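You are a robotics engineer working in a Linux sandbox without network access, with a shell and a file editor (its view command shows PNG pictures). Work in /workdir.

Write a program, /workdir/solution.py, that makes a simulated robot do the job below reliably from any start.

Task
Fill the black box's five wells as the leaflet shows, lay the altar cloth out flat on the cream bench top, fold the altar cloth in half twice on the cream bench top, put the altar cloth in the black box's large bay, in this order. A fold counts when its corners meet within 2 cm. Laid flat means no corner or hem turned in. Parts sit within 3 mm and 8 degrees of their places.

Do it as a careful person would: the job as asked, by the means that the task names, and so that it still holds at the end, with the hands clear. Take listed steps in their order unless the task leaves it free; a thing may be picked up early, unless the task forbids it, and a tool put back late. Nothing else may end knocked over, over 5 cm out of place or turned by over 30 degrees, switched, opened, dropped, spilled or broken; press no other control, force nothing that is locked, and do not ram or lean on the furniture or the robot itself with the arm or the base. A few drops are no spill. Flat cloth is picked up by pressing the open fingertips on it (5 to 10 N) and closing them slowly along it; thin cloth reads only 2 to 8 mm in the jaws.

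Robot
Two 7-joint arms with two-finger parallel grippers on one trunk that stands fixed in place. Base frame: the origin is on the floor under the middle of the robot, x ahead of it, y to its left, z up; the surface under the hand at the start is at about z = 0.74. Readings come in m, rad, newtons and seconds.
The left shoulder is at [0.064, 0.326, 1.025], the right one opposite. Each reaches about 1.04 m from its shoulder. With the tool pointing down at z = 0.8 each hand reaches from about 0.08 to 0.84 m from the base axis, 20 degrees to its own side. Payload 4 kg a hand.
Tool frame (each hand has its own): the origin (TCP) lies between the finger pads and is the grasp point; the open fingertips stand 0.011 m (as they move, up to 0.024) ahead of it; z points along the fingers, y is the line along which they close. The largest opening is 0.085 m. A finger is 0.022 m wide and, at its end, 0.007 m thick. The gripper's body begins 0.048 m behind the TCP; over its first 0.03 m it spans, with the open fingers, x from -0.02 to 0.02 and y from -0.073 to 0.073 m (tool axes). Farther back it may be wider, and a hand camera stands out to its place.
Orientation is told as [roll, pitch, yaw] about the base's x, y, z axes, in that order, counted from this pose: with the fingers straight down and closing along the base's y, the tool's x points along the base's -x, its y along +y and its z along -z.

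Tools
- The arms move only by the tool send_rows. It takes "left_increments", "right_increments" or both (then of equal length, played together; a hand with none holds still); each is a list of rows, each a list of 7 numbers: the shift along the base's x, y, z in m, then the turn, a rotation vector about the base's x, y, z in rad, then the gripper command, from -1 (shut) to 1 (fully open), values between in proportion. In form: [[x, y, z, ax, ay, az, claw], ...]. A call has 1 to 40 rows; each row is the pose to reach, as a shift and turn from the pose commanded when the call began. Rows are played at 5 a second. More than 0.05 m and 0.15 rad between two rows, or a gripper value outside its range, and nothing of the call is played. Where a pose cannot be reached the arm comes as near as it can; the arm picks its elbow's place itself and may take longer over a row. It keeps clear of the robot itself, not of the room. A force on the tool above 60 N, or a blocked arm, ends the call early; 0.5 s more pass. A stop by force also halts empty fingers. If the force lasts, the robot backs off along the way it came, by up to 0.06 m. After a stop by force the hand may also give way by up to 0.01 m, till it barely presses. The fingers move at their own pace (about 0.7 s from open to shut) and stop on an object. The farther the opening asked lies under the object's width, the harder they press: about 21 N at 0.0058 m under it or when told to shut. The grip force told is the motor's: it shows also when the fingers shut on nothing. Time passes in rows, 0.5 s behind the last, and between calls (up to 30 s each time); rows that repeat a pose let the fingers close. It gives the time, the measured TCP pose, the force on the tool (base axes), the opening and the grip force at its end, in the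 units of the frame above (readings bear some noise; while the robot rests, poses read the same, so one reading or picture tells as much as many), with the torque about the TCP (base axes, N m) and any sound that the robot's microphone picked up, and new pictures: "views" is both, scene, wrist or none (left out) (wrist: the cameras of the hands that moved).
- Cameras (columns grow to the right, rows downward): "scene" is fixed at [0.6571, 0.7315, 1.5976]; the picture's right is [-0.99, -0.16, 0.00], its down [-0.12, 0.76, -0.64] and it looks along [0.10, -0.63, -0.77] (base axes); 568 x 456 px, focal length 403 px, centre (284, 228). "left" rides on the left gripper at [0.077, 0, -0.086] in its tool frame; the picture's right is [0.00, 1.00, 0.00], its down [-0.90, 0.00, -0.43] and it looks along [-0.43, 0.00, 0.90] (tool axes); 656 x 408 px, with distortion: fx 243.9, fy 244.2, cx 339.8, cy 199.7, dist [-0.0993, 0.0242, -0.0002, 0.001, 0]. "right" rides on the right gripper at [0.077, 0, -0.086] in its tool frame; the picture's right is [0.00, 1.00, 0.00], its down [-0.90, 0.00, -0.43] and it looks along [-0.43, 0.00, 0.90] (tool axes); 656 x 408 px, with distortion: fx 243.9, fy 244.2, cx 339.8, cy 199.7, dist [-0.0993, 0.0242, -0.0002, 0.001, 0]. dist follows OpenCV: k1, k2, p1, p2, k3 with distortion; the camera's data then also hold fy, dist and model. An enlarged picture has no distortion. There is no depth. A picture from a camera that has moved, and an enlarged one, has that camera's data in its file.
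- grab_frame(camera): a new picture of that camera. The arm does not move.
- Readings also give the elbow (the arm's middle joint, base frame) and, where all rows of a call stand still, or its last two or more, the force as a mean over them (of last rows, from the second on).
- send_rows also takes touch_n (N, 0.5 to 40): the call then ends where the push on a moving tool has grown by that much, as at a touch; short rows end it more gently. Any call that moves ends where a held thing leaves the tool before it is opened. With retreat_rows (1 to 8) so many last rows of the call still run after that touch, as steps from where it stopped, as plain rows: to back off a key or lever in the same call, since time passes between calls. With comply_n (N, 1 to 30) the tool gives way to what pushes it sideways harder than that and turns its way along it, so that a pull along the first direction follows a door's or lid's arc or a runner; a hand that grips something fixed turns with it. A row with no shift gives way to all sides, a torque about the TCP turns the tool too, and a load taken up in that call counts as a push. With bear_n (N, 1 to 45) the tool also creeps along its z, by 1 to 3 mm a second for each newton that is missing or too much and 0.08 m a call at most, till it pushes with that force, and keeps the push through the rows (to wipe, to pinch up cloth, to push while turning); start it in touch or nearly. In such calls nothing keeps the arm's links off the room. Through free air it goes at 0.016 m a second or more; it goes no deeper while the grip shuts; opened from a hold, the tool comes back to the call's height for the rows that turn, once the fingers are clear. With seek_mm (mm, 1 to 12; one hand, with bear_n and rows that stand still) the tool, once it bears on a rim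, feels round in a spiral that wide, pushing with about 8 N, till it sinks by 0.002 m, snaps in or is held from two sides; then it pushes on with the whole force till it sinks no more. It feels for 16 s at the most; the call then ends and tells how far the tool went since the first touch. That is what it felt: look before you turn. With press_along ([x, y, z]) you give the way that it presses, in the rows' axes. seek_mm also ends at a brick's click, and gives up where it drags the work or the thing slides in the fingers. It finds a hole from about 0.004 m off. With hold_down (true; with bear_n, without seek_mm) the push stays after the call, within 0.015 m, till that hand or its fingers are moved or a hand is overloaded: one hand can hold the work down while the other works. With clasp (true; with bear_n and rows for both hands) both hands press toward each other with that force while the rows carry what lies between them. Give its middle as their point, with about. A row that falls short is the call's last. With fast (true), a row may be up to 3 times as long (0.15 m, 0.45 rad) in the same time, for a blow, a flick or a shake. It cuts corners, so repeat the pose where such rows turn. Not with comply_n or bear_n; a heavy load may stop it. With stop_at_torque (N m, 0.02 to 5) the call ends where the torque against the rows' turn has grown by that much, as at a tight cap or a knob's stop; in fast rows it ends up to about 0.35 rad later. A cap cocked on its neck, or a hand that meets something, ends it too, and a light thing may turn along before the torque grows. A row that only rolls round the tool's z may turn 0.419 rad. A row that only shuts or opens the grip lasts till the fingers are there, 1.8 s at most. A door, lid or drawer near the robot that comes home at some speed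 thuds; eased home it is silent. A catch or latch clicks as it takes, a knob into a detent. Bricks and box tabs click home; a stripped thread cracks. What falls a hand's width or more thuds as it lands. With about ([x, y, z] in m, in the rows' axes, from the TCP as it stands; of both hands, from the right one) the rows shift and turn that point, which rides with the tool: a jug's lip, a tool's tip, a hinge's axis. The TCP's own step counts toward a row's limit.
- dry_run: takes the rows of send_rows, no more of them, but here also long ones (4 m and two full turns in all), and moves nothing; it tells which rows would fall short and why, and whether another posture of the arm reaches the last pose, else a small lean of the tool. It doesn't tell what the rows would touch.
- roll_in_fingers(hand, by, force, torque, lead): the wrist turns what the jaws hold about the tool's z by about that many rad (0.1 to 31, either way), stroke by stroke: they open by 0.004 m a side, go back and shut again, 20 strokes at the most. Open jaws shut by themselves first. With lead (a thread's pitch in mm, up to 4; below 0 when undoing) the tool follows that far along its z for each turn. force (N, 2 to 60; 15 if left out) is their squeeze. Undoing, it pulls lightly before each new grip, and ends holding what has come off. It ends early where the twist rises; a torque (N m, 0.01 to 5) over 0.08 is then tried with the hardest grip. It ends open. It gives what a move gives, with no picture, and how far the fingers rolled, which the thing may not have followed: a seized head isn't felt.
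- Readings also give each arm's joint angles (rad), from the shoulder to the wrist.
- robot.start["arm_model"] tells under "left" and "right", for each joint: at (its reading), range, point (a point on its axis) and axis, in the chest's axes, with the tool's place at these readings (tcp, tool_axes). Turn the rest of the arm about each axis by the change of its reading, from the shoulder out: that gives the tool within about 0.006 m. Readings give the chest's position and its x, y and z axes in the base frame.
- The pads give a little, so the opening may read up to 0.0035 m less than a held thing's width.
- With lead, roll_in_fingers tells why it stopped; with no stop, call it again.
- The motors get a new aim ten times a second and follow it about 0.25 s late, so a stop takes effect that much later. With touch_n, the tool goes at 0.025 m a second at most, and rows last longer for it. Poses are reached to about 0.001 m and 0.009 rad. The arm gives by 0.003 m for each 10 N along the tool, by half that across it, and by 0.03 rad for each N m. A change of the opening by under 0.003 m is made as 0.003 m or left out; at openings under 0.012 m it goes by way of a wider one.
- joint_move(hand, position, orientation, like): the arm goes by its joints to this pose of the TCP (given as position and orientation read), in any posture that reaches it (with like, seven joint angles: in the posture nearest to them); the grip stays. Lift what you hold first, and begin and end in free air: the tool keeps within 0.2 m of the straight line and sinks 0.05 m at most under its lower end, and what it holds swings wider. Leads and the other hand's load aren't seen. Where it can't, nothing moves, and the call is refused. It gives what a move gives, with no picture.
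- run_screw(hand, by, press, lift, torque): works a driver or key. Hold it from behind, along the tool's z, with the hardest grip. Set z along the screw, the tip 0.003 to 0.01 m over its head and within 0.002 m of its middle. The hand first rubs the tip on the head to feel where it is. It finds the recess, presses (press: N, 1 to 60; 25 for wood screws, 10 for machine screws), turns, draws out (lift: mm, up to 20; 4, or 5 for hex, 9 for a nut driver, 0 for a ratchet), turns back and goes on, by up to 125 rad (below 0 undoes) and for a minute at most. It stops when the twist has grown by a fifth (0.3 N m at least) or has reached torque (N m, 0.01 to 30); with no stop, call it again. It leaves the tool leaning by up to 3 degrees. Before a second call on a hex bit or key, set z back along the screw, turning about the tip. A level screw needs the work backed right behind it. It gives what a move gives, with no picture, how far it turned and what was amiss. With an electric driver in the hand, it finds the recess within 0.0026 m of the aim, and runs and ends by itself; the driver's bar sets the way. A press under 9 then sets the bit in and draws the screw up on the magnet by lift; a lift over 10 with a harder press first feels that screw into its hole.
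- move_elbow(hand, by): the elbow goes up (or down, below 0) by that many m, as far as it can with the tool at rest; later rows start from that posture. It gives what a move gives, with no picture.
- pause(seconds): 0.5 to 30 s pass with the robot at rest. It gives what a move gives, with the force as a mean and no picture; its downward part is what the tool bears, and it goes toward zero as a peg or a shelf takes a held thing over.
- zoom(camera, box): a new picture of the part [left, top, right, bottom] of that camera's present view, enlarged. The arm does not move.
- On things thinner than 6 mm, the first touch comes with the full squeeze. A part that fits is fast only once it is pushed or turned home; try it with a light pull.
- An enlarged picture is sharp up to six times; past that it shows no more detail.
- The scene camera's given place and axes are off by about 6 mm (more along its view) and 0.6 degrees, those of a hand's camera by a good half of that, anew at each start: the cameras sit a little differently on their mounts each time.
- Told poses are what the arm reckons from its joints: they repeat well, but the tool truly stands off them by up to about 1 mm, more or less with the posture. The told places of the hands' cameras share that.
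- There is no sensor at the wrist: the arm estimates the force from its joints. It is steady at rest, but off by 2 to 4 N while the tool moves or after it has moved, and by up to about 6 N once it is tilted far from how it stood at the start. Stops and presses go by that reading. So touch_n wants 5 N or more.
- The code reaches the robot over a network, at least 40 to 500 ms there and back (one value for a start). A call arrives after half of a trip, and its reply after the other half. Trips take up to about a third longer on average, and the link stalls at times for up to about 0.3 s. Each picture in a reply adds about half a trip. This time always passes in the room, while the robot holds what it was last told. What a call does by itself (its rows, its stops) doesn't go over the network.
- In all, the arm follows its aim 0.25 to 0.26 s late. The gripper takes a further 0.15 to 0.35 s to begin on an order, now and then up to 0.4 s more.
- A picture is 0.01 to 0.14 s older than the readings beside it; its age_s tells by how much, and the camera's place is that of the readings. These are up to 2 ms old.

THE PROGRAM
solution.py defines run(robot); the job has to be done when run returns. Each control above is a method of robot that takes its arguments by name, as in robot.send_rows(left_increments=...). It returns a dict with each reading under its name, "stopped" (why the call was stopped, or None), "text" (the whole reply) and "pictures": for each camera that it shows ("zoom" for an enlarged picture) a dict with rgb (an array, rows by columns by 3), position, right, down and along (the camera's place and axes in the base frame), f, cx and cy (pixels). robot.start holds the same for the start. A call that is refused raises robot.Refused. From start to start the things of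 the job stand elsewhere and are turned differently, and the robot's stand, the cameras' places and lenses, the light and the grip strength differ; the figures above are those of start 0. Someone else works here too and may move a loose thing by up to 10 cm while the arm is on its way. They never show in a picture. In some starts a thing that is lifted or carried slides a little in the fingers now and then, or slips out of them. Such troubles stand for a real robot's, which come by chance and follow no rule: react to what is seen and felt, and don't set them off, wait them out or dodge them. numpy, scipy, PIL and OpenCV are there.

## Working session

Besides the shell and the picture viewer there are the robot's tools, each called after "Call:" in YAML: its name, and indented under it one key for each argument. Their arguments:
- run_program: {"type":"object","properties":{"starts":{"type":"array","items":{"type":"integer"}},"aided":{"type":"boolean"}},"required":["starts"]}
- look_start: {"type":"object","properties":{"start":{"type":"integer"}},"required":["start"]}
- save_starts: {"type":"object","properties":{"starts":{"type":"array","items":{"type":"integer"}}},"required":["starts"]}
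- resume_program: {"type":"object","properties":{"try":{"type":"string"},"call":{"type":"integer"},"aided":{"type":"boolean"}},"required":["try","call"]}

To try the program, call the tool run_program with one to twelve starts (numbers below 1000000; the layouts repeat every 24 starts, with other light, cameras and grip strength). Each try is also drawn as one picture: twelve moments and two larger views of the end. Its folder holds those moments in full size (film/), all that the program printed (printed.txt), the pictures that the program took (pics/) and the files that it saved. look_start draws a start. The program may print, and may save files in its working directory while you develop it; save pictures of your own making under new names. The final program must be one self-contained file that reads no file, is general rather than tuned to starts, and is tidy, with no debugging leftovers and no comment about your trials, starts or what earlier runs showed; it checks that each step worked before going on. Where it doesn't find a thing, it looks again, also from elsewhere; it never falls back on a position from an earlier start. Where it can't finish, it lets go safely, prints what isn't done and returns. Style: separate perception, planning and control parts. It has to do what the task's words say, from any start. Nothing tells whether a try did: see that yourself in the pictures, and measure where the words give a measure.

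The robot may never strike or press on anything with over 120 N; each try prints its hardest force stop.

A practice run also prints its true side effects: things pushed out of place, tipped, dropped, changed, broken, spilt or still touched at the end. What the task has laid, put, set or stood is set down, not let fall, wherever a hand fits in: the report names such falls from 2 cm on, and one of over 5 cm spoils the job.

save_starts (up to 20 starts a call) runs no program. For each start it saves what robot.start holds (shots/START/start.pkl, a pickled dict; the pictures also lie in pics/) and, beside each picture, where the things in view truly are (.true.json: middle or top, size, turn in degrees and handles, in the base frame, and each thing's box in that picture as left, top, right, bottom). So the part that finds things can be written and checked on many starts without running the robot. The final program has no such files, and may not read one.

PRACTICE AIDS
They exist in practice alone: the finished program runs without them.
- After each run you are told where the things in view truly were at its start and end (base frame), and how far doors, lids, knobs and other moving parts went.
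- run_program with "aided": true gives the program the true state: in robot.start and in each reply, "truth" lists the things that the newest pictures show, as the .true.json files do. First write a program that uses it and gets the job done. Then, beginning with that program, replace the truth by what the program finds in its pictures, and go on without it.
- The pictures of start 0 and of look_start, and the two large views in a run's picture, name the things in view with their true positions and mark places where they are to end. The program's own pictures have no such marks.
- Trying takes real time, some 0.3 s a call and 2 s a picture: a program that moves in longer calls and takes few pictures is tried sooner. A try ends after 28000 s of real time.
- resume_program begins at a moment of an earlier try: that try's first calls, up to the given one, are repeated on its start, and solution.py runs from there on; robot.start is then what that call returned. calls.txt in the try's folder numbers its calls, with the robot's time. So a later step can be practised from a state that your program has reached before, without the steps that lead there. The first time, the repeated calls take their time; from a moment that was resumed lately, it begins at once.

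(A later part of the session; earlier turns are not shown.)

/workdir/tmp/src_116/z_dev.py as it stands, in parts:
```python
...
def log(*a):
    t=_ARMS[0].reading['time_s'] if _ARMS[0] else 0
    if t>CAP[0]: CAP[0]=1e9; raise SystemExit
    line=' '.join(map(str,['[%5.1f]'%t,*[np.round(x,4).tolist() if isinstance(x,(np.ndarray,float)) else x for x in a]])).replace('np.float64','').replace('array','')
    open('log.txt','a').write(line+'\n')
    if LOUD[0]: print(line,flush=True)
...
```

```bash
cd /workdir; for s in 14 119; do echo == $s; cut -c1-200 runs/120_start$s/log.txt | grep -n "flat? True" | head -1; cut -c1-200 runs/120_start$s/log.txt | awk '/flat\? True/{p=1} p' | head -48; done; cat dev/f5.py
```

```text
== 14
40:[169.0] flat? True 0.97 dep 0.007 (867 316 m0.9) (557 307 m1.0) (573 -4 m0.8) (882 9 m0.9)
[169.0] flat? True 0.97 dep 0.007 (867 316 m0.9) (557 307 m1.0) (573 -4 m0.8) (882 9 m0.9)
[169.0] carry first_fold None [[0.0171, 0.3058], [0.0303, -0.0054], [0.3465, 0.0107], [0.3272, 0.3183]]
[169.0] wipe {'left': ([0.613, 0.286], [0.568, 0.302]), 'right': ([0.624, 0.014], [0.567, 0.025])}
[177.9] wiped open 0.99 top 0.745 (517 327 -13) (525 12 -16) (829 11 1) (827 321 1) 315 444 310 304 432 310
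[180.3] survey open 0.96 top 0.747 (519 325 -22) (526 12 -20) (825 9 1) (824 319 1) 313 440 306 300 428 310
[180.3] fit [0.6673, 0.1678, 0.0219, 0.0306] [0.0008, 0.0024, 0.0041]
[180.3] carry first_fold None [[-0.033, 0.3268], [-0.0262, 0.0138], [0.287, 0.0111], [0.2801, 0.324]]
[180.3] wipe {'left': ([0.562, 0.306], [0.568, 0.305]), 'right': ([0.569, 0.033], [0.567, 0.028])}
[187.8] wiped open 0.98 top 0.746 (522 326 -15) (521 11 -17) (825 8 1) (823 319 1) 315 440 302 305 432 311
[190.9] survey open 0.96 top 0.746 (519 323 -21) (524 11 -19) (826 8 1) (823 319 1) 312 440 305 303 430 311
[190.9] fit [0.6671, 0.1671, 0.0249, 0.033] [0.0009, 0.0024, 0.0032]
[190.9] carry first_fold None [[-0.0337, 0.326], [-0.0259, 0.0131], [0.2872, 0.0105], [0.2795, 0.3235]]
[190.9] wipe {'left': ([0.562, 0.305], [0.568, 0.304]), 'right': ([0.569, 0.032], [0.567, 0.028])}
[199.2] wiped open 0.96 top 0.748 (526 324 -16) (521 10 -17) (826 8 1) (823 318 1) 314 436 298 306 432 310
[202.2] survey open 0.96 top 0.747 (520 320 -21) (523 9 -19) (825 6 1) (822 317 1) 311 438 303 303 430 311
[202.2] fit [0.6664, 0.165, 0.0257, 0.0332] [0.0009, 0.0022, 0.0041]
[202.2] carry first_fold None [[-0.0346, 0.3238], [-0.0265, 0.0109], [0.2866, 0.0086], [0.2786, 0.3215]]
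[202.2] wipe {'left': ([0.561, 0.303], [0.568, 0.302]), 'right': ([0.568, 0.03], [0.567, 0.026])}
[209.8] wiped open 0.96 top 0.751 (528 322 -17) (520 9 -16) (825 6 1) (822 317 1) 313 434 295 305 432 311
[212.3] survey open 0.96 top 0.746 (520 318 -22) (524 7 -21) (824 4 1) (821 315 1) 311 438 302 301 428 311
[212.3] fit [0.6654, 0.1633, 0.0267, 0.0315] [0.0008, 0.0019, 0.0037]
[212.3] carry first_fold None [[-0.0357, 0.3216], [-0.0274, 0.0088], [0.2858, 0.0072], [0.2774, 0.3201]]
[212.3] wipe {'left': ([0.56, 0.301], [0.568, 0.301]), 'right': ([0.567, 0.028], [0.567, 0.025])}
[219.8] wiped open 0.97 top 0.75 (526 320 -16) (519 8 -15) (824 4 1) (821 315 1) 312 435 296 305 431 311
[223.0] survey open 0.96 top 0.747 (520 317 -22) (524 6 -20) (824 3 1) (821 315 1) 311 438 302 301 429 312
[223.0] fit [0.6653, 0.1622, 0.0291, 0.0309] [0.0008, 0.0021, 0.0037]
[223.0] carry first_fold None [[-0.0362, 0.3201], [-0.0271, 0.0072], [0.2861, 0.0067], [0.277, 0.3196]]
[223.0] wipe {'left': ([0.559, 0.3], [0.568, 0.3]), 'right': ([0.568, 0.026], [0.567, 0.024])}
[231.1] wiped open 0.97 top 0.752 (527 319 -16) (520 6 -16) (824 3 1) (821 315 1) 313 434 295 304 432 312
[234.3] survey open 0.96 top 0.747 (520 316 -23) (524 5 -20) (824 3 1) (821 315 1) 311 437 302 301 430 312
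[234.3] fit [0.6654, 0.162, 0.0291, 0.0298] [0.0007, 0.0021, 0.0034]
[234.3] AGAIN after 1
[236.6] survey open 0.96 top 0.747 (520 316 -23) (524 5 -20) (824 3 1) (821 315 1) 311 437 302 301 430 312
[236.6] flat? False 0.93 dep 0.009 (819 314 m0.9) (823 5 m0.9)
[236.6] wipe {'left': ([0.798, 0.295], [0.864, 0.304]), 'right': ([0.804, 0.025], [0.863, 0.023])}
[247.5] wiped open 1.0 top 0.748 (574 326 1) (574 12 1) (889 10 7) (890 323 1) 314 446 316 315 443 313
[251.5] survey open 1.0 top 0.747 (574 326 1) (574 12 1) (887 7 1) (889 322 1) 314 447 315 313 442 315
[251.5] flat? True 0.99 dep 0.005 (889 321 m0.9) (575 325 m1.0) (575 14 m0.9) (887 8 m1.0)
[251.5] carry first_fold None [[0.0335, 0.0127], [0.3495, 0.0091], [0.35, 0.3239], [0.0342, 0.3244]]
[251.5] wipe {'left': ([0.63, 0.304], [0.568, 0.304]), 'right': ([0.629, 0.031], [0.567, 0.027])}
[260.3] wiped open 0.97 top 0.745 (521 326 -15) (525 11 -16) (831 8 1) (830 321 1) 315 444 309 306 435 313
[263.6] survey open 0.97 top 0.745 (520 324 -18) (525 11 -17) (830 8 1) (828 321 1) 313 443 309 306 434 313
[263.6] fit [0.6718, 0.1672, 0.0103, 0.0174] [0.0007, 0.0016, 0.0028]
[263.6] carry first_fold ['left', 'right'] [[-0.0267, 0.326], [-0.0234, 0.013], [0.2896, 0.0108], [0.2864, 0.3238]]
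[275.2] flap [('left', 0.0021, ([2.4, 1.3, 0.5])), ('right', 0.0021, ([1.6, 0.4, 2.6]))]
[275.2]  open 1.0 top 0.762 (508 316 13) (516 12 22) (829 8 1) (824 323 1) 304 445 316 314 438 315
[279.0] lifted True open 0.56 top 0.894 (574 319 154) (585 5 153) (741 4 1) (746 318 1) 314 388 230 218 383 314
[279.0] [([ 1.9, -1.8,  0. ]), ([-0.9,  1.6, -0.3])]
== 119
40:[173.4] flat? True 0.97 dep 0.006 (866 223 m0.8) (557 224 m1.0) (567 -88 m0.7) (878 -84 m1.0)
[173.4] flat? True 0.97 dep 0.006 (866 223 m0.8) (557 224 m1.0) (567 -88 m0.7) (878 -84 m1.0)
[173.4] carry first_fold None [[0.0195, 0.222], [0.0302, -0.0895], [0.343, -0.0836], [0.3297, 0.2261]]
[173.4] wipe {'left': ([0.613, 0.201], [0.566, 0.208]), 'right': ([0.622, -0.071], [0.565, -0.068])}
[182.8] wiped open 0.98 top 0.746 (518 233 -13) (519 -78 -15) (827 -89 1) (829 221 1) 311 446 312 309 431 310
[186.2] survey open 0.97 top 0.747 (520 232 -19) (523 -79 -21) (824 -88 1) (825 222 1) 311 442 306 302 427 310
[186.2] fit [0.6651, 0.0717, 0.0106, 0.0374] [0.0006, 0.0015, 0.0029]
[186.2] carry first_fold None [[-0.031, 0.2341], [-0.0276, -0.0789], [0.2855, -0.0873], [0.2821, 0.2257]]
[186.2] wipe {'left': ([0.562, 0.213], [0.566, 0.206]), 'right': ([0.565, -0.061], [0.565, -0.07])}
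[194.8] wiped open 0.97 top 0.751 (523 228 -15) (518 -86 -16) (826 -91 1) (822 219 1) 314 440 300 309 431 310
[198.3] survey open 0.95 top 0.747 (520 224 -22) (523 -86 -21) (825 -92 1) (822 218 1) 310 440 303 303 427 310
[198.3] fit [0.664, 0.0659, 0.0235, 0.0381] [0.0007, 0.0017, 0.0029]
[198.3] carry first_fold None [[-0.0342, 0.2264], [-0.0268, -0.0865], [0.2864, -0.0911], [0.279, 0.2218]]
[198.3] wipe {'left': ([0.559, 0.205], [0.566, 0.202]), 'right': ([0.565, -0.068], [0.565, -0.074])}
[207.3] wiped open 0.97 top 0.751 (523 225 -15) (516 -89 -16) (825 -94 1) (820 216 1) 314 440 298 310 431 310
[210.0] survey open 0.95 top 0.747 (520 221 -23) (523 -90 -22) (824 -95 1) (820 216 1) 311 439 301 302 427 311
[210.0] fit [0.6625, 0.063, 0.0268, 0.0378] [0.0007, 0.0019, 0.0029]
[210.0] carry first_fold None [[-0.0361, 0.2229], [-0.0277, -0.09], [0.2855, -0.0935], [0.2771, 0.2194]]
[210.0] wipe {'left': ([0.557, 0.202], [0.566, 0.2]), 'right': ([0.564, -0.072], [0.565, -0.077])}
[219.1] wiped open 0.97 top 0.752 (525 224 -16) (516 -90 -15) (825 -95 1) (820 216 1) 314 438 296 309 432 311
[222.5] survey open 0.95 top 0.747 (521 221 -23) (523 -90 -21) (824 -95 1) (820 216 1) 311 438 300 302 427 311
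[222.5] fit [0.6628, 0.062, 0.0277, 0.0363] [0.0006, 0.0018, 0.003]
[222.5] carry first_fold None [[-0.036, 0.2216], [-0.0273, -0.0913], [0.2859, -0.094], [0.2772, 0.2189]]
[222.5] wipe {'left': ([0.557, 0.201], [0.566, 0.199]), 'right': ([0.565, -0.073], [0.565, -0.077])}
[231.5] wiped open 0.96 top 0.751 (525 224 -16) (517 -90 -14) (824 -95 1) (820 216 1) 314 438 296 307 431 311
[234.2] survey open 0.95 top 0.746 (521 220 -24) (523 -91 -21) (824 -95 1) (820 216 1) 311 438 300 302 428 311
[234.2] fit [0.6623, 0.0622, 0.0273, 0.0345] [0.0005, 0.0017, 0.003]
[234.2] carry first_fold None [[-0.0364, 0.2215], [-0.0279, -0.0914], [0.2853, -0.0936], [0.2768, 0.2193]]
[234.2] wipe {'left': ([0.557, 0.2], [0.566, 0.199]), 'right': ([0.564, -0.073], [0.565, -0.077])}
[243.3] wiped open 0.97 top 0.752 (524 223 -16) (520 -92 -15) (825 -95 1) (820 216 1) 315 438 297 305 430 311
[246.7] survey open 0.96 top 0.747 (520 218 -25) (524 -92 -19) (825 -95 1) (820 216 1) 310 438 301 302 428 311
[246.7] fit [0.6628, 0.0614, 0.03, 0.0338] [0.0007, 0.0019, 0.0031]
[246.7] AGAIN after 1
[249.1] survey open 0.96 top 0.747 (520 218 -25) (524 -92 -19) (825 -95 1) (820 216 1) 310 438 301 302 428 311
[249.1] flat? False 0.93 dep 0.010 (817 213 m0.9) (823 -94 m0.9)
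[249.1] wipe {'left': ([0.796, 0.194], [0.862, 0.198]), 'right': ([0.802, -0.074], [0.861, -0.083])}
[259.1] wiped open 1.0 top 0.747 (571 219 1) (574 -92 1) (889 -100 1) (888 218 1) 311 450 317 315 441 318
[262.6] survey open 1.0 top 0.747 (571 219 1) (574 -92 1) (887 -98 1) (887 218 1) 311 448 316 313 441 316
[262.6] flat? True 0.99 dep 0.005 (884 215 m0.9) (571 218 m1.0) (574 -92 m0.8) (885 -97 m0.9)
[262.6] carry first_fold None [[0.0337, -0.0926], [0.3499, -0.0965], [0.3477, 0.2184], [0.0326, 0.2172]]
[262.6] wipe {'left': ([0.626, 0.196], [0.566, 0.198]), 'right': ([0.626, -0.075], [0.565, -0.079])}
[271.1] wiped open 1.0 top 0.745 (523 222 -16) (522 -94 -16) (829 -99 1) (831 212 1) 316 444 309 308 435 311
[274.5] survey open 0.99 top 0.746 (522 220 -18) (524 -93 -20) (826 -101 1) (828 211 1) 313 443 307 303 430 312
[274.5] fit [0.6679, 0.0591, 0.0007, 0.0238] [0.0009, 0.0018, 0.0029]
[274.5] carry first_fold None [[-0.0266, 0.2209], [-0.0263, -0.0921], [0.2867, -0.0993], [0.2865, 0.2137]]
[274.5] wipe {'left': ([0.566, 0.199], [0.566, 0.194]), 'right': ([0.566, -0.074], [0.565, -0.082])}
[283.6] wiped open 0.99 top 0.746 (521 215 -16) (518 -98 -15) (826 -103 1) (826 210 1) 313 441 306 308 436 313
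[286.4] survey open 0.98 top 0.746 (521 214 -21) (523 -99 -20) (825 -105 1) (825 208 1) 313 441 305 303 431 313
[286.4] fit [0.6656, 0.0538, 0.0117, 0.0261] [0.001, 0.0019, 0.0032]
import sys,glob,re,numpy as np
def C(l): return np.array([list(map(int,m.split())) for m in re.findall(r'\(([-\d ]+)\)',l)],float)
T=lambda l:int(round(1000*(float(re.search(r'top ([\d.]+)',l).group(1))-0.74)))
R=[]
for run in sys.argv[1:]:
  for d in sorted(glob.glob(f'/workdir/runs/{run}_start*'),key=lambda d:int(d.split('start')[-1])):
    try: L=open(d+'/log.txt').read().split('\n')
    except: continue
    if int(d.split('start')[-1])%24==16: continue
    for i,l in enumerate(L):
        if 'carry first_fold [' in l:
            ss=[x for x in L[:i] if '] survey open' in x]; rest=L[i+1:]
            try: rows=[ss[-1]]+[next(x for x in rest if k in x) for k in (']  open','] lifted','] laid','] left open')]+[ss[-2]]
            except StopIteration: continue
            c=[C(x) for x in rows]; o=np.argsort(c[0][:,0]); n=sorted(o[:2],key=lambda k:-c[0][k,1]); f=sorted(o[2:],key=lambda k:-c[0][k,1])
            ang=lambda c,p:np.arctan2(c[p[1],0]-c[p[0],0],c[p[0],1]-c[p[1],1])   # CCW turn of a line across
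            side=lambda c:np.arctan2((c[f,1]-c[n,1]).mean(),(c[f,0]-c[n,0]).mean())
            shear=lambda c:(ang(c,f)+ang(c,n))/2-side(c)
            cy=c[0][:,1].mean(); rot=ang(c[3],f)-ang(c[2],f)
            r=[1000*shear(c[5]),1000*shear(c[0]),1000*side(c[0]),1000*ang(c[0],f),1000*ang(c[2],f),1000*ang(c[2],n),1000*ang(c[3],n),c[2][f,1].mean()-cy,c[2][n,1].mean()-cy,c[3][n,1].mean()-cy,1000*rot,(c[4][n,1]-c[4][f,1]).mean(),T(rows[4])]
            R.append(r); print('%s/%-4s'%(run,d.split('start')[-1]),''.join('%7.0f'%v for v in r))
names='shear0 shear side far0 farL hemL hemE yfar yhemL yhemE ROT dy top'.split()
print(' '*8,''.join('%7s'%v for v in names)); R=np.array(R)
print('mean    ',''.join('%7.1f'%v for v in R.mean(0))); print('sd      ',''.join('%7.1f'%v for v in R.std(0)))
print('corr ROT',''.join('%7.2f'%v for v in np.corrcoef(R.T)[10])); print('corr dy ',''.join('%7.2f'%v for v in np.corrcoef(R.T)[11]))
for cols in ([1],[1,9],[4,6],[1,4,6],[1,4,6,7,9]):
    A=np.c_[R[:,cols],np.ones(len(R))]; w=np.linalg.lstsq(A,R[:,10],rcond=None)[0]; print([names[k] for k in cols],w.round(2),(A@w-R[:,10]).std().round(1))
```

```bash
cd /workdir; cat dev/k.py dev/f2.py; python3 dev/f2.py 120; python3 dev/f2.py 117;  python3 dev/k.py 117; cut -c1-200 runs/120_start130/log.txt | awk '/flat\? True/{p=1} p' | head -60
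```

```text
import sys,glob,re,numpy as np
# per run: layer offsets after each fold, in the cloth's own axes
for d in sorted(glob.glob(f'/workdir/runs/{sys.argv[1]}_start*'),key=lambda d:int(d.split('start')[-1])):
    out=[]
    try: L=open(d+'/log.txt').read().split('\n')
    except: continue
    for l in L:
        if '] left open' in l:
            c=np.array([list(map(int,m.split())) for m in re.findall(r'\(([-\d ]+)\)',l)]); g=list(map(int,l.split(')')[-1].split()))
            if sorted(g)[2]>200: out.append('H(%d %d)'%tuple(sorted(g)[:2]))
            else:
                o=np.argsort(c[:,2],kind='stable'); out.append('Q%d'%max(g)+'['+' '.join('%d:%+d,%+d'%(k,*(c[k]-c[o[0]])[:2]) for k in range(4) if k!=o[0])+']')
        if 'AGAIN' in l: out.append('AGAIN')
    n=sum('flat?' in l for l in L); w=sum('] wipe {' in l for l in L)
    print('%3s'%d.split('start')[-1],'f%d w%d'%(n,w),*out,open(d+'/printed.txt').read().strip()[-40:].replace('\n',' '))
import sys,glob,re,numpy as np
# fold 2 table; own corners, bench axes
def C(l): return np.array([list(map(int,m.split())) for m in re.findall(r'\(([-\d ]+)\)',l)])
for run in sys.argv[1:]:
  for d in sorted(glob.glob(f'/workdir/runs/{run}_start*'),key=lambda d:int(d.split('start')[-1])):
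    try: L=open(d+'/log.txt').read().split('\n')
    except: continue
    for i,l in enumerate(L):
        if 'carry second_fold [' in l:
            s=[x for x in L[:i] if '] survey open' in x][-1]; rest=L[i+1:]
            try: rows=[s]+[next(x for x in rest if k in x) for k in (']  open','] lifted','] laid','] left open')]
            except StopIteration: continue
            c=[C(x) for x in rows]; o=np.argsort(c[0][:,0]); n=sorted(o[:2],key=lambda k:c[0][k,2]); f=sorted(o[2:],key=lambda k:c[0][k,2])
            if c[0][n[0],2]==c[0][n[1],2] or 1: n=sorted(o[:2],key=lambda k:min((k-f[0])%4,(f[0]-k)%4))
            q=np.array(eval(l[l.index('[[') :])); over=-np.sort(q[:,0])[:2].mean()*1000
            b=c[0][f[0]]; order=[f[0],f[1],n[1],n[0]]
            F=lambda v:'%+3d,%+3d'%tuple(v[:2])
            print('%s/%-3s %s %s ov%2.0f'%(run,d.split('start')[-1],''.join(map(str,order)),l.split("'")[1][0],over),'pre far',F(c[0][f[1]]-b),'near',F(c[0][n[1]]-c[0][n[0]]),
                  '| low',' '.join(F(c[k][f[0]]-b) for k in (1,3,4)),'| held',*[F(c[3][k]-b)+' z%d'%c[3][k,2] for k in order[2:]],'| end',*[F(c[4][k]-c[4][f[0]]) for k in order[1:]],'top',re.search(r'top ([\d.]+)',rows[4]).group(1))
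120/14  3012 l ov33 pre far  -4,-12 near  -5, -2 | low  +0, +0 -80, -6 -80, -6 | held -83,-14 z26 -102,-16 z40 | end  -4,-10  +4,-16  +1,-12 top 0.762
120/16  3012 r ov28 pre far  +3, -2 near  -3, +1 | low  -1, +1 -41,+38 -41,+38 | held -36,+38 z28 -46,+49 z39 | end  +2, -1  +4,-11  +7, -8 top 0.761
120/22  3012 l ov29 pre far  -5, -1 near  -6, +2 | low  +0, +0 -85, -3 -85, -3 | held -89, +0 z30 -102, -4 z35 | end  -5, +0  +5, -4  +0, -5 top 0.76
120/37  3012 l ov31 pre far  +5, -5 near  -6, +4 | low  +0, +0 -54, +0 -54, +0 | held -48, +0 z30 -57, -6 z37 | end  +3, -5 +15, -6 +13, -9 top 0.76
120/44  3012 l ov28 pre far  +5, -4 near  -5, +1 | low  +0, +0 -107, +3 -107, +3 | held -97, +7 z26 -109, +0 z34 | end  +3, -4 +17, -3 +10, -6 top 0.761
120/119 3012 l ov30 pre far  +3, -1 near  +1, +1 | low  -1, +0 -109, -2 -109, -2 | held -110, +3 z25 -135, -6 z43 | end  +1, -2  +5, +0  +3, -6 top 0.759
120/128 3012 l ov29 pre far  +1, -2 near  -4, +2 | low  +0, +0 -57, +1 -57, +1 | held -55, +2 z32 -67, -5 z42 | end  +2, -2 +14, -5 +13, -7 top 0.76
120/130 3012 l ov26 pre far  +5, -1 near  -2, +1 | low  +0, +0 -103, -3 -103, -3 | held -92, -1 z25 -101, -8 z33 | end  +5, -2 +18, -5 +13, -7 top 0.762
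120/145 3012 l ov28 pre far  -1, -2 near  -7, +0 | low  -1, +0 -109, -1 -109, -1 | held -111, +3 z27 -124, +1 z36 | end  -2, -2  +5, +1  +0, -2 top 0.759
120/150 3012 l ov27 pre far  +5, -4 near  -4, +3 | low  -1, +0 -52, +2 -52, +1 | held -42, +7 z26 -55, -3 z35 | end  +3, -4 +17, -1  +9, -7 top 0.762
120/155 3012 l ov31 pre far  +3, -4 near  -5, +4 | low  +0, +0 -55, +0 -55, +0 | held -51, +2 z28 -63, -6 z36 | end  +1, -4 +13, -4  +6, -8 top 0.761
120/162 3012 l ov26 pre far  +0, -1 near  -7, +1 | low  +0, +0 -84, -5 -84, -5 | held -85, +0 z30 -98, -5 z37 | end  -1, -1 +10, -4  +4, -5 top 0.762
117/28  3012 l ov28 pre far  +3, -2 near  -3, +6 | low  -1, -1 -107,-10 -107,-10 | held -112, -1 z35 -126,-10 z42 | end  +1, -2 +11, +2  +7, -2 top 0.762
117/119 3012 l ov28 pre far  +2, -6 near  -5, +6 | low  -1, -1 -106, -9 -106, -9 | held -124, -4 z36 -136,-11 z41 | end  -2, -6  -2, -3  -8, -6 top 0.761
117/120 3012 l ov28 pre far  -1, -1 near  -5, +3 | low  -1, +1 -56, +3 -56, +3 | held -56, +5 z29 -67, -3 z35 | end  -2, -2  +9, -5  +3, -9 top 0.759
117/122 3012 l ov28 pre far  +0, -4 near  -4, +3 | low  -1, -1 -81, -6 -81, -6 | held -94, +3 z33 -108, -5 z40 | end  +0, -3  +1, -1  -4, -1 top 0.761
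117/123 3012 l ov29 pre far  +8, -4 near  -3, +2 | low  +0, +0 -80, +1 -80, +1 | held -81, +2 z33 -97, -5 z45 | end  +6, -4 +11, -2 +12, -7 top 0.759
117/126 3012 l ov30 pre far  +4, -3 near  -6, +6 | low  +0, +0 -56, +1 -57, +1 | held -60, +9 z30 -69, -1 z36 | end  +3, -3  +9, +0  +3, -4 top 0.761
117/130 3012 l ov26 pre far  -6,-27 near  -9, +4 | low  -3, -1 -110, -7 -110, -7 | held -124,-28 z37 -136,-34 z30 | end  -8,-28  +5,-24 -16,-29 top 0.771
117/134 3012 l ov30 pre far  -1, +6 near  -9, +1 | low  -1, -1 -84, -3 -84, -3 | held -98, +3 z33 -113, +1 z38 | end  -1, +7  -2, +1  -8, +2 top 0.758
117/135 3012 l ov27 pre far  +4, -6 near  -2, -1 | low  -1, +0 -56, +0 -56, +0 | held -58, +1 z27 -72, +0 z38 | end  +2, -5  +5, -3  +1, -3 top 0.758
117/138 3012 l ov30 pre far  +3, -2 near  -3, +5 | low  +0, +0 -55, +4 -55, +4 | held -59, +9 z28 -70, +3 z39 | end  +2, -2  +6, +0  +3, -3 top 0.757
117/142 3012 l ov32 pre far  +3, +2 near  -6, +3 | low  +0, +0 -81, -1 -81, -1 | held -88, +8 z34 -98, +0 z37 | end  +2, +2  +8, +5  -1, -1 top 0.761
 28 f3 w5 H(7 12) Q11[0:+1,-2 1:+11,+2 2:+7,-2] Q10[0:+1,+1 1:+8,-4 2:+4,+4] The job is done.
119 f3 w5 H(5 11) Q12[0:-2,-6 1:-2,-3 2:-8,-6] Q19[0:-3,+2 1:+0,+6 2:-6,+16] The job is done.
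120 f4 w6 H(5 10) Q11[0:-11,+3 2:-6,-4 3:-9,+5] Q11[0:-3,+4 1:-4,-2 2:-8,+4] The job is done.
122 f3 w5 H(9 10) Q8[0:+0,-3 1:+1,-1 2:-4,-1] Q18[0:+0,+4 1:+2,+8 2:+1,+16] The job is done.
123 f3 w5 H(9 12) Q18[0:+6,-4 1:+11,-2 2:+12,-7] Q9[0:-1,-2 1:-2,-4 2:-3,-3] The job is done.
126 f3 w5 H(6 11) Q9[0:+3,-3 1:+9,+0 2:+3,-4] Q11[0:-1,+0 1:+3,-1 2:-3,+7] The job is done.
128 f0 w0 t once; fold it again; put it in the bay
130 f8 w5 H(12 21) Q33[0:-13,-4 2:-21,-5 3:-5,+24] Q39[1:+5,-4 2:-5,+21 3:+23,-6] AGAIN 
134 f4 w6 H(10 10) Q11[0:-1,+7 1:-2,+1 2:-8,+2] Q17[0:+5,+0 1:+4,+6 2:+5,+15] The job is done.
135 f3 w5 H(8 12) Q11[0:+2,-5 1:+5,-3 2:+1,-3] Q12[0:-2,+0 1:-3,+2 2:-2,+9] The job is done.
138 f3 w5 H(5 11) Q9[0:+2,-2 1:+6,+0 2:+3,-3] Q9[0:-2,+0 1:+1,+1 2:+0,+5] The job is done.
142 f4 w6 H(9 10) Q13[0:+2,+2 1:+8,+5 2:-1,-1] Q13[0:+3,+2 1:+4,+0 2:+1,+10] The job is done.
[185.1] flat? True 0.97 dep 0.007 (864 238 m0.9) (553 225 m1.0) (577 -83 m0.6) (883 -71 m0.8)
[185.1] carry first_fold None [[0.0137, 0.2259], [0.0322, -0.0826], [0.3474, -0.0688], [0.3228, 0.243]]
[185.1] wipe {'left': ([0.611, 0.204], [0.569, 0.223]), 'right': ([0.626, -0.065], [0.567, -0.054])}
[193.9] wiped open 0.98 top 0.746 (518 248 -14) (525 -64 -15) (829 -68 1) (827 241 1) 312 444 309 304 430 309
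[197.4] survey open 0.97 top 0.747 (519 247 -20) (526 -63 -18) (826 -67 1) (824 241 1) 310 440 306 301 426 308
[197.4] fit [0.6701, 0.0894, 0.0193, 0.0369] [0.0006, 0.0017, 0.003]
[197.4] carry first_fold None [[-0.0301, 0.2518], [-0.0241, -0.0611], [0.2891, -0.0667], [0.2831, 0.2463]]
[197.4] wipe {'left': ([0.566, 0.229], [0.569, 0.225]), 'right': ([0.571, -0.044], [0.567, -0.051])}
[205.2] wiped open 0.97 top 0.747 (519 246 -16) (522 -68 -17) (826 -70 1) (822 239 1) 314 441 304 305 430 309
[208.5] survey open 0.96 top 0.747 (519 243 -23) (525 -68 -20) (825 -72 1) (821 238 1) 311 440 303 301 426 310
[208.5] fit [0.6678, 0.0851, 0.0241, 0.0387] [0.0008, 0.002, 0.0039]
[208.5] carry first_fold ['left', 'right'] [[-0.0332, 0.247], [-0.0257, -0.0659], [0.2875, -0.0705], [0.28, 0.2424]]
[220.1] flap [('left', 0.0019, ([ 3. , -0.3, -3. ])), ('right', 0.0019, ([ 1.9, -0.2,  1.9]))]
[220.1]  open 0.99 top 0.762 (507 233 20) (512 -67 22) (822 -75 1) (820 237 1) 300 441 314 311 433 312
[224.1] lifted True open 0.57 top 0.895 (570 237 153) (578 -72 155) (743 -76 1) (741 233 1) 309 389 229 226 379 309
[224.1] [([-0.1, -1.4, -1.5]), ([-0.7,  0.7,  0. ])]
[224.1] fit [0.6644, 0.0806, -0.0028, 0.0] [0.0003, 0.0009, 0.0023]
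[224.1] lower layer [[0.0038, -0.0044], [0.0029, -0.0044], [0.0029, -0.0049], [0.0038, -0.0049]] plan [[0.5798, 0.2432], [0.5858, -0.0697], [0.7424, -0.0727], [0.7364, 0.2402]]
[227.3] laid True open 0.49 top 0.786 (706 229 46) (712 -80 45) (749 -81 1) (745 228 1) 309 316 60 57 313 309
[227.3] [([-0.1, -1.5,  0.6]), ([-0.1,  0.5,  0.6])]
[240.0] left open 0.51 top 0.751 (750 234 6) (749 -78 11) (749 -81 1) (745 228 1) 312 315 9 10 306 309
[243.8] survey open 0.51 top 0.751 (750 234 6) (749 -78 11) (749 -81 1) (745 228 1) 312 315 9 10 306 309
[243.8] beyond [0.007, 0.0107]
[243.8] neat? [0.318, 0.1577, 0.316, 0.1566] 0.0027 gaps [0.0, 0.0, 0.0, 0.0] [[0.5943, 0.2353], [0.5947, -0.0827], [0.7524, -0.0828], [0.7509, 0.2331]]
[243.8] lines 0
[243.8] carry second_fold None [[0.0529, 0.2381], [0.0549, -0.0799], [0.2126, -0.0793], [0.2096, 0.2367]]
[243.8] wipe {'left': ([0.673, 0.076], [0.67, 0.076])}
[256.8] wiped open 0.5 top 0.749 (836 7 4) (523 1 5) (525 0 -10) (831 8 1) 313 311 6 15 308 306
[261.7] survey open 0.51 top 0.747 (833 7 4) (520 1 5) (522 0 -11) (828 8 1) 313 311 6 16 308 306
[261.7] fit [0.6732, 0.0787, 0.0205, 0.0] [0.0007, 0.0018, 0.0033]
[261.7] carry second_fold ['left'] [[0.2907, 0.1634], [-0.0272, 0.1575], [-0.0246, -0.0002], [0.2913, 0.0068]]
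[265.5] fit [0.6733, 0.0768, 0.0188, 0.0] [0.0005, 0.001, 0.0022]
[265.5] fit [0.6678, 0.0764, 0.0326, 0.0] [0.0016, 0.0028, 0.0039]
[265.5] aligned [[0.0066, -0.0018], [0.0044, -0.0019]] known [[-0.0015, 0.001], [0.0015, 0.001]]
[274.3] flap [('left', 0.0029, ([ 3.4, -1.2, -4.8]))]
[274.3]  open 0.51 top 0.757 (833 7 4) (518 2 10) (515 1 0) (828 8 1) 315 318 6 10 310 313
[278.0] lifted True open 0.31 top 0.891 (730 3 4) (572 2 148) (566 0 147) (725 5 1) 214 218 6 6 212 216
[278.0] [([ 0.7, -1.2,  0.2])]
[278.0] fit [0.6515, 0.0759, 0.0198, 0.0] [0.0015, 0.0025, 0.0045]
[278.0] lower layer [[0.0106, -0.0022], [0.0075, -0.0023], [0.0076, -0.0054], [0.0107, -0.0054]] plan [[0.7216, 0.0027], [0.7217, 0.1593], [0.5628, 0.1571], [0.5636, -0.0001]]
[281.2] laid True open 0.25 top 0.786 (730 4 5) (736 7 25) (727 0 33) (725 5 1) 21 28 6 14 26 32
[281.2] [([-1. , -0.1,  1.3])]
[290.8] left open 0.27 top 0.762 (730 3 3) (743 0 1) (738 -2 7) (725 5 1) 13 10 6 8 19 16
[294.5] survey open 0.27 top 0.762 (730 3 3) (743 0 1) (738 -2 7) (725 5 1) 13 10 6 8 19 16
[294.5] beyond [0.014]
[294.5] neat? [0.1606, 0.1595, 0.1602, 0.1619] 0.0051 gaps [0.004, 0.004] [[0.7463, -0.0051], [0.7477, 0.1555], [0.5883, 0.1565], [0.5844, -0.0036]]
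[294.5] lines 0
[297.5] carry stow None [[0.2061, -0.0016], [0.2067, 0.159], [0.0473, 0.1593], [0.0442, -0.0009]]
[297.5] wipe {'left': ([0.667, 0.076], [0.609, 0.076])}
[312.2] wiped open 0.26 top 0.763 (518 81 1) (509 75 -4) (510 80 6) (523 84 -2) 12 9 7 11 17 16
[316.6] survey open 0.27 top 0.762 (517 82 0) (508 76 -6) (508 81 4) (521 85 -3) 12 10 6 11 16 15
[316.6] fit [0.6182, 0.0787, -0.0363, 0.0] [0.0008, 0.0029, 0.0047]
[316.6] carry stow ['right'] [[-0.0359, 0.0853], [0.0737, -0.032], [0.19, 0.0771], [0.0824, 0.1959]]
[326.5] flap [('right', 0.0051, ([1.7, 0.1, 4.6]))]
[326.5]  open 0.27 top 0.769 (518 83 21) (508 78 29) (510 83 29) (522 85 17) 14 11 6 5 20 17
[332.1] lifted True open 0.11 top 1.009 (785 -264 257) (786 -271 269) (784 -267 268) (785 -263 253) 14 11 4 5 18 16
[332.1] [([-0.3,  0.8, -0.1])]
[332.1] box seen Frame(origin=([ 0.74586664, -0.30990452,  0.745     ]), yaw=(-1.5321378768717113)) True
[336.3] laid True open 0.24 top 0.799 (706 -354 46) (708 -359 59) (705 -355 58) (705 -353 43) 14 12 3 5 17 15
[336.3] [([0.6, 1.2, 2.5])]
```

```bash
cd /workdir; grep -n "WIPE_BEYOND\|WIPE_OPEN =\|^HEM\b\|^HEM \|^SPREAD\|EDGE_GAP =" src/*.py | cut -c1-220; sed -n 335,366p src/f2_plan_cloth.py; cat > dev/f6.py <<'E'
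import sys,glob,re,numpy as np
for run in sys.argv[1:]:
  for d in sorted(glob.glob(f'/workdir/runs/{run}_start*'),key=lambda d:int(d.split('start')[-1])):
    try: L=open(d+'/log.txt').read().split('\n')
    except: continue
    out=[]
    for i,l in enumerate(L):
        if 'flat?' in l:
            s=[x for x in L[:i] if '] survey open' in x]
            if not s: continue
            g=list(map(int,s[-1].split(')')[-1].split()))
            if float(l.split('flat? ')[1].split()[1])>0.8: out.append('%s %d/%d (%d %d %d %d)'%('F' if 'True' in l else '-',g[1],g[4],g[0],g[3],g[5],g[2]))
        if 'carry first_fold [' in l: 
            s=[x for x in L[:i] if '] survey open' in x]
            if s: g=list(map(int,s[-1].split(')')[-1].split())); out.append('=> %d/%d'%(g[1],g[4]))
            break
    print(run,'%3s'%d.split('start')[-1],' | '.join(out))
E
python3 dev/f6.py 117 120 114 115 113 112
```

```text
src/f2_plan_cloth.py:12:WIPE_OPEN, WIPE_INSET, WIPE_BEYOND, WIPE_LEANS = 0.013, 0.028, 0.003, (0.25, 0.38, 0.5, 0.65, 0.8)
src/f2_plan_cloth.py:29:SPREAD = Sweep((0.0, 0.95), ((0.32, 1.075, 0.5, 1.0), (0.31, 1.05, 0.5, 1.0), (0.27, 1.033, 0.5, 1.0), (0.16, 0.925, 0.4, 0.8),
src/f2_plan_cloth.py:43:HEM = Flap((([0, 1], [3, 2]), ([1, 2], [0, 3]), ([2, 3], [1, 0]), ([3, 0], [2, 1])), 0.022, 0.007)
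src/f2_plan_cloth.py:399:            return self.wipes([(corners[k], Corner(square[k] + WIPE_BEYOND * outward[k], bearing(-outward[k]), 1.0)) for k in order])
                    hold = Hold({hand: pinch}, Frame(pinch.point, corner.inward))
                    plan = self.lay(hold, HANG)
                    if plan:
                        return hold, *plan
        return None

    def wipe(self, hand, corner, goal, least_lean=0.0):
        """The poses that slide the corner under the fingertips until it lies like the goal, or None."""
        ends = [end.point + WIPE_INSET * heading(end.inward) for end in (corner, goal)]
        swing, poses = np.clip(wrap(goal.inward - corner.inward), -1.2, 1.2), []
        for share in np.linspace(0, 1, 4):
            at = at_height((1 - share) * ends[0] + share * ends[1], TOUCH_Z)
            away, facing = bearing(at - SHOULDER[hand]), bearing(ends[0] - SHOULDER[hand]) + (share - 0.5) * swing
            leaning = (tipped(away, lean) @ tool(facing) for lean in WIPE_LEANS if lean >= least_lean and self.is_clear(at))
            poses.append(next(((at, axes) for axes in leaning if reaches(hand, at, axes, TIGHT)), None))
        return poses if all(poses) else None

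    def wipes(self, moves):
        """Hands for the first of these moves (corner, goal) that one can make, and for a second along with it."""
        alone = [(hand, move) for move in moves for hand in sorted(HANDS, key=lambda hand: span(move[1].point, SHOULDER[hand]))
                 if self.wipe(hand, *move)]
        if not alone:
            return None
        hand, first = alone[0]
        leans = sorted(itertools.product((0.0, 0.5, 0.8), repeat=2), key=sum)
        for second in (move for move in moves if move is not first):
            orders = sorted(itertools.permutations(HANDS), key=lambda hands: (second[1].point - first[1].point)[1] * OUTWARD[hands[0]])
            for least, hands in itertools.product(leans, orders):
                wipes = {hand: self.wipe(hand, *move, lean) for hand, move, lean in zip(hands, (first, second), least)}
                if all(wipes.values()) and all(self.side_by_side(dict(zip(wipes, poses))) for poses in zip(*wipes.values())):
                    return wipes
        return {hand: self.wipe(hand, *first)}
117  28 F 449/433 (312 310 311 313) | => 442/428
117 119 F 448/433 (313 311 308 314) | => 442/428
117 120 - 417/435 (302 308 312 283) | F 445/433 (309 309 312 311) | => 439/432
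117 122 F 448/434 (316 314 302 315) | => 440/429
117 123 F 450/433 (313 311 313 312) | => 445/430
117 126 F 448/434 (311 313 310 313) | => 443/429
117 128 
117 130 F 450/432 (313 310 312 312) | => 444/428
117 134 - 445/422 (308 294 311 314) | F 429/449 (310 308 311 313) | => 425/442
117 135 F 447/435 (312 308 313 313) | => 440/427
117 138 F 448/436 (311 313 312 313) | => 441/428
117 142 - 396/434 (311 310 311 244) | F 447/434 (313 308 311 314) | => 441/432
120  14 F 446/438 (315 312 309 314) | - 437/430 (311 301 312 302) | F 447/442 (314 313 315 315) | => 443/434
120  16 - 427/397 (317 308 232 314) | F 424/448 (312 308 306 308) | - 429/431 (311 288 309 307) | F 441/442 (314 308 312 315) | F 448/437 (316 308 312 315) | => 439/436
120  22 - 445/431 (310 302 313 314) | F 440/447 (313 312 314 315) | => 434/444
120  37 F 447/433 (311 312 310 311) | => 438/428
120  44 F 445/433 (312 309 310 312) | => 439/428
120 119 F 448/435 (314 312 310 313) | - 438/428 (310 302 311 301) | F 448/441 (311 313 316 316) | => 441/431
120 128 - 391/433 (310 312 313 235) | F 448/431 (312 309 311 311) | => 442/434
120 130 F 448/432 (312 308 311 312) | => 440/426
120 145 - 447/410 (306 283 313 312) | - 424/439 (307 289 312 312) | - 450/436 (315 305 316 316) | F 445/449 (317 315 316 316) | => 439/441
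120 150 F 448/432 (313 309 309 313) | => 439/428
120 155 F 447/434 (312 312 309 312) | => 441/428
120 162 - 446/403 (300 278 312 313) | - 417/419 (297 270 308 307) | - 449/417 (310 289 314 313) | F 444/448 (317 315 314 316) | => 437/442
114   2 - 445/420 (316 312 282 316) | F 442/448 (316 313 313 316) | => 437/439
114   3 - 446/409 (306 281 311 314) | - 426/443 (310 295 313 311) | - 449/434 (312 307 315 314) | F 443/449 (316 314 315 317) | => 436/440
114   6 F 444/436 (311 309 312 312) | => 440/430
114   7 F 449/434 (312 312 313 312) | => 442/428
114   8 - 388/435 (315 312 311 231) | - 441/394 (314 308 310 252) | F 436/448 (316 312 312 310) | => 431/442
114  10 F 449/435 (313 312 311 313) | => 443/430
114  14 F 447/434 (311 311 310 313) | => 444/428
114  15 F 448/434 (313 311 311 312) | => 442/430
114  18 F 449/432 (313 311 309 313) | => 443/426
114  19 F 449/436 (314 311 311 314) | => 442/427
114  22 - 388/432 (309 310 313 231) | F 448/431 (313 309 313 308) | => 443/432
114  40 F 445/433 (315 310 303 315) | => 439/428
115  24 - 390/438 (313 312 312 238) | F 449/439 (315 311 313 317) | => 442/435
115  26 - 445/427 (314 313 292 316) | F 444/447 (315 314 314 317) | => 438/438
115  28 F 450/434 (313 314 311 313) | => 444/427
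115  29 F 449/433 (314 311 312 311) | => 440/428
115  36 - 447/423 (293 310 313 314) | F 437/448 (314 312 312 314) | => 434/442
115  37 F 449/434 (312 312 313 312) | => 443/428
115  38 F 448/432 (315 309 305 315) | => 444/428
115  44 F 448/431 (312 309 312 311) | => 444/427
115  45 F 448/433 (313 310 312 311) | => 442/429
115  64 - 435/422 (317 313 268 316) | F 433/448 (312 310 311 313) | => 428/440
115  66 F 447/437 (313 311 313 313) | => 441/426
115  71 F 444/436 (310 309 312 314) | => 439/429
113   1 F 448/433 (315 309 309 313) | => 442/426
113   3 - 445/415 (305 287 314 312) | F 442/448 (316 313 315 315) | => 437/440
113   9 F 449/433 (313 311 312 311) | => 442/429
113  11 F 450/436 (314 315 311 313) | => 442/428
113  12 - 446/425 (312 296 312 313) | F 438/448 (313 312 314 314) | => 432/438
113  13 F 449/437 (315 312 310 314) | => 443/426
113  14 - 443/423 (303 295 313 314) | F 431/449 (311 310 310 313) | => 428/442
113  16 F 448/437 (315 316 308 314) | => 441/428
113  17 F 450/435 (314 311 314 313) | => 444/428
113  20 - 444/414 (275 313 314 313) | - 412/427 (271 305 307 304) | F 448/431 (302 313 315 314) | => 441/439
113  23 F 445/432 (313 307 309 313) | => 442/428
113  40 
112   1 
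```

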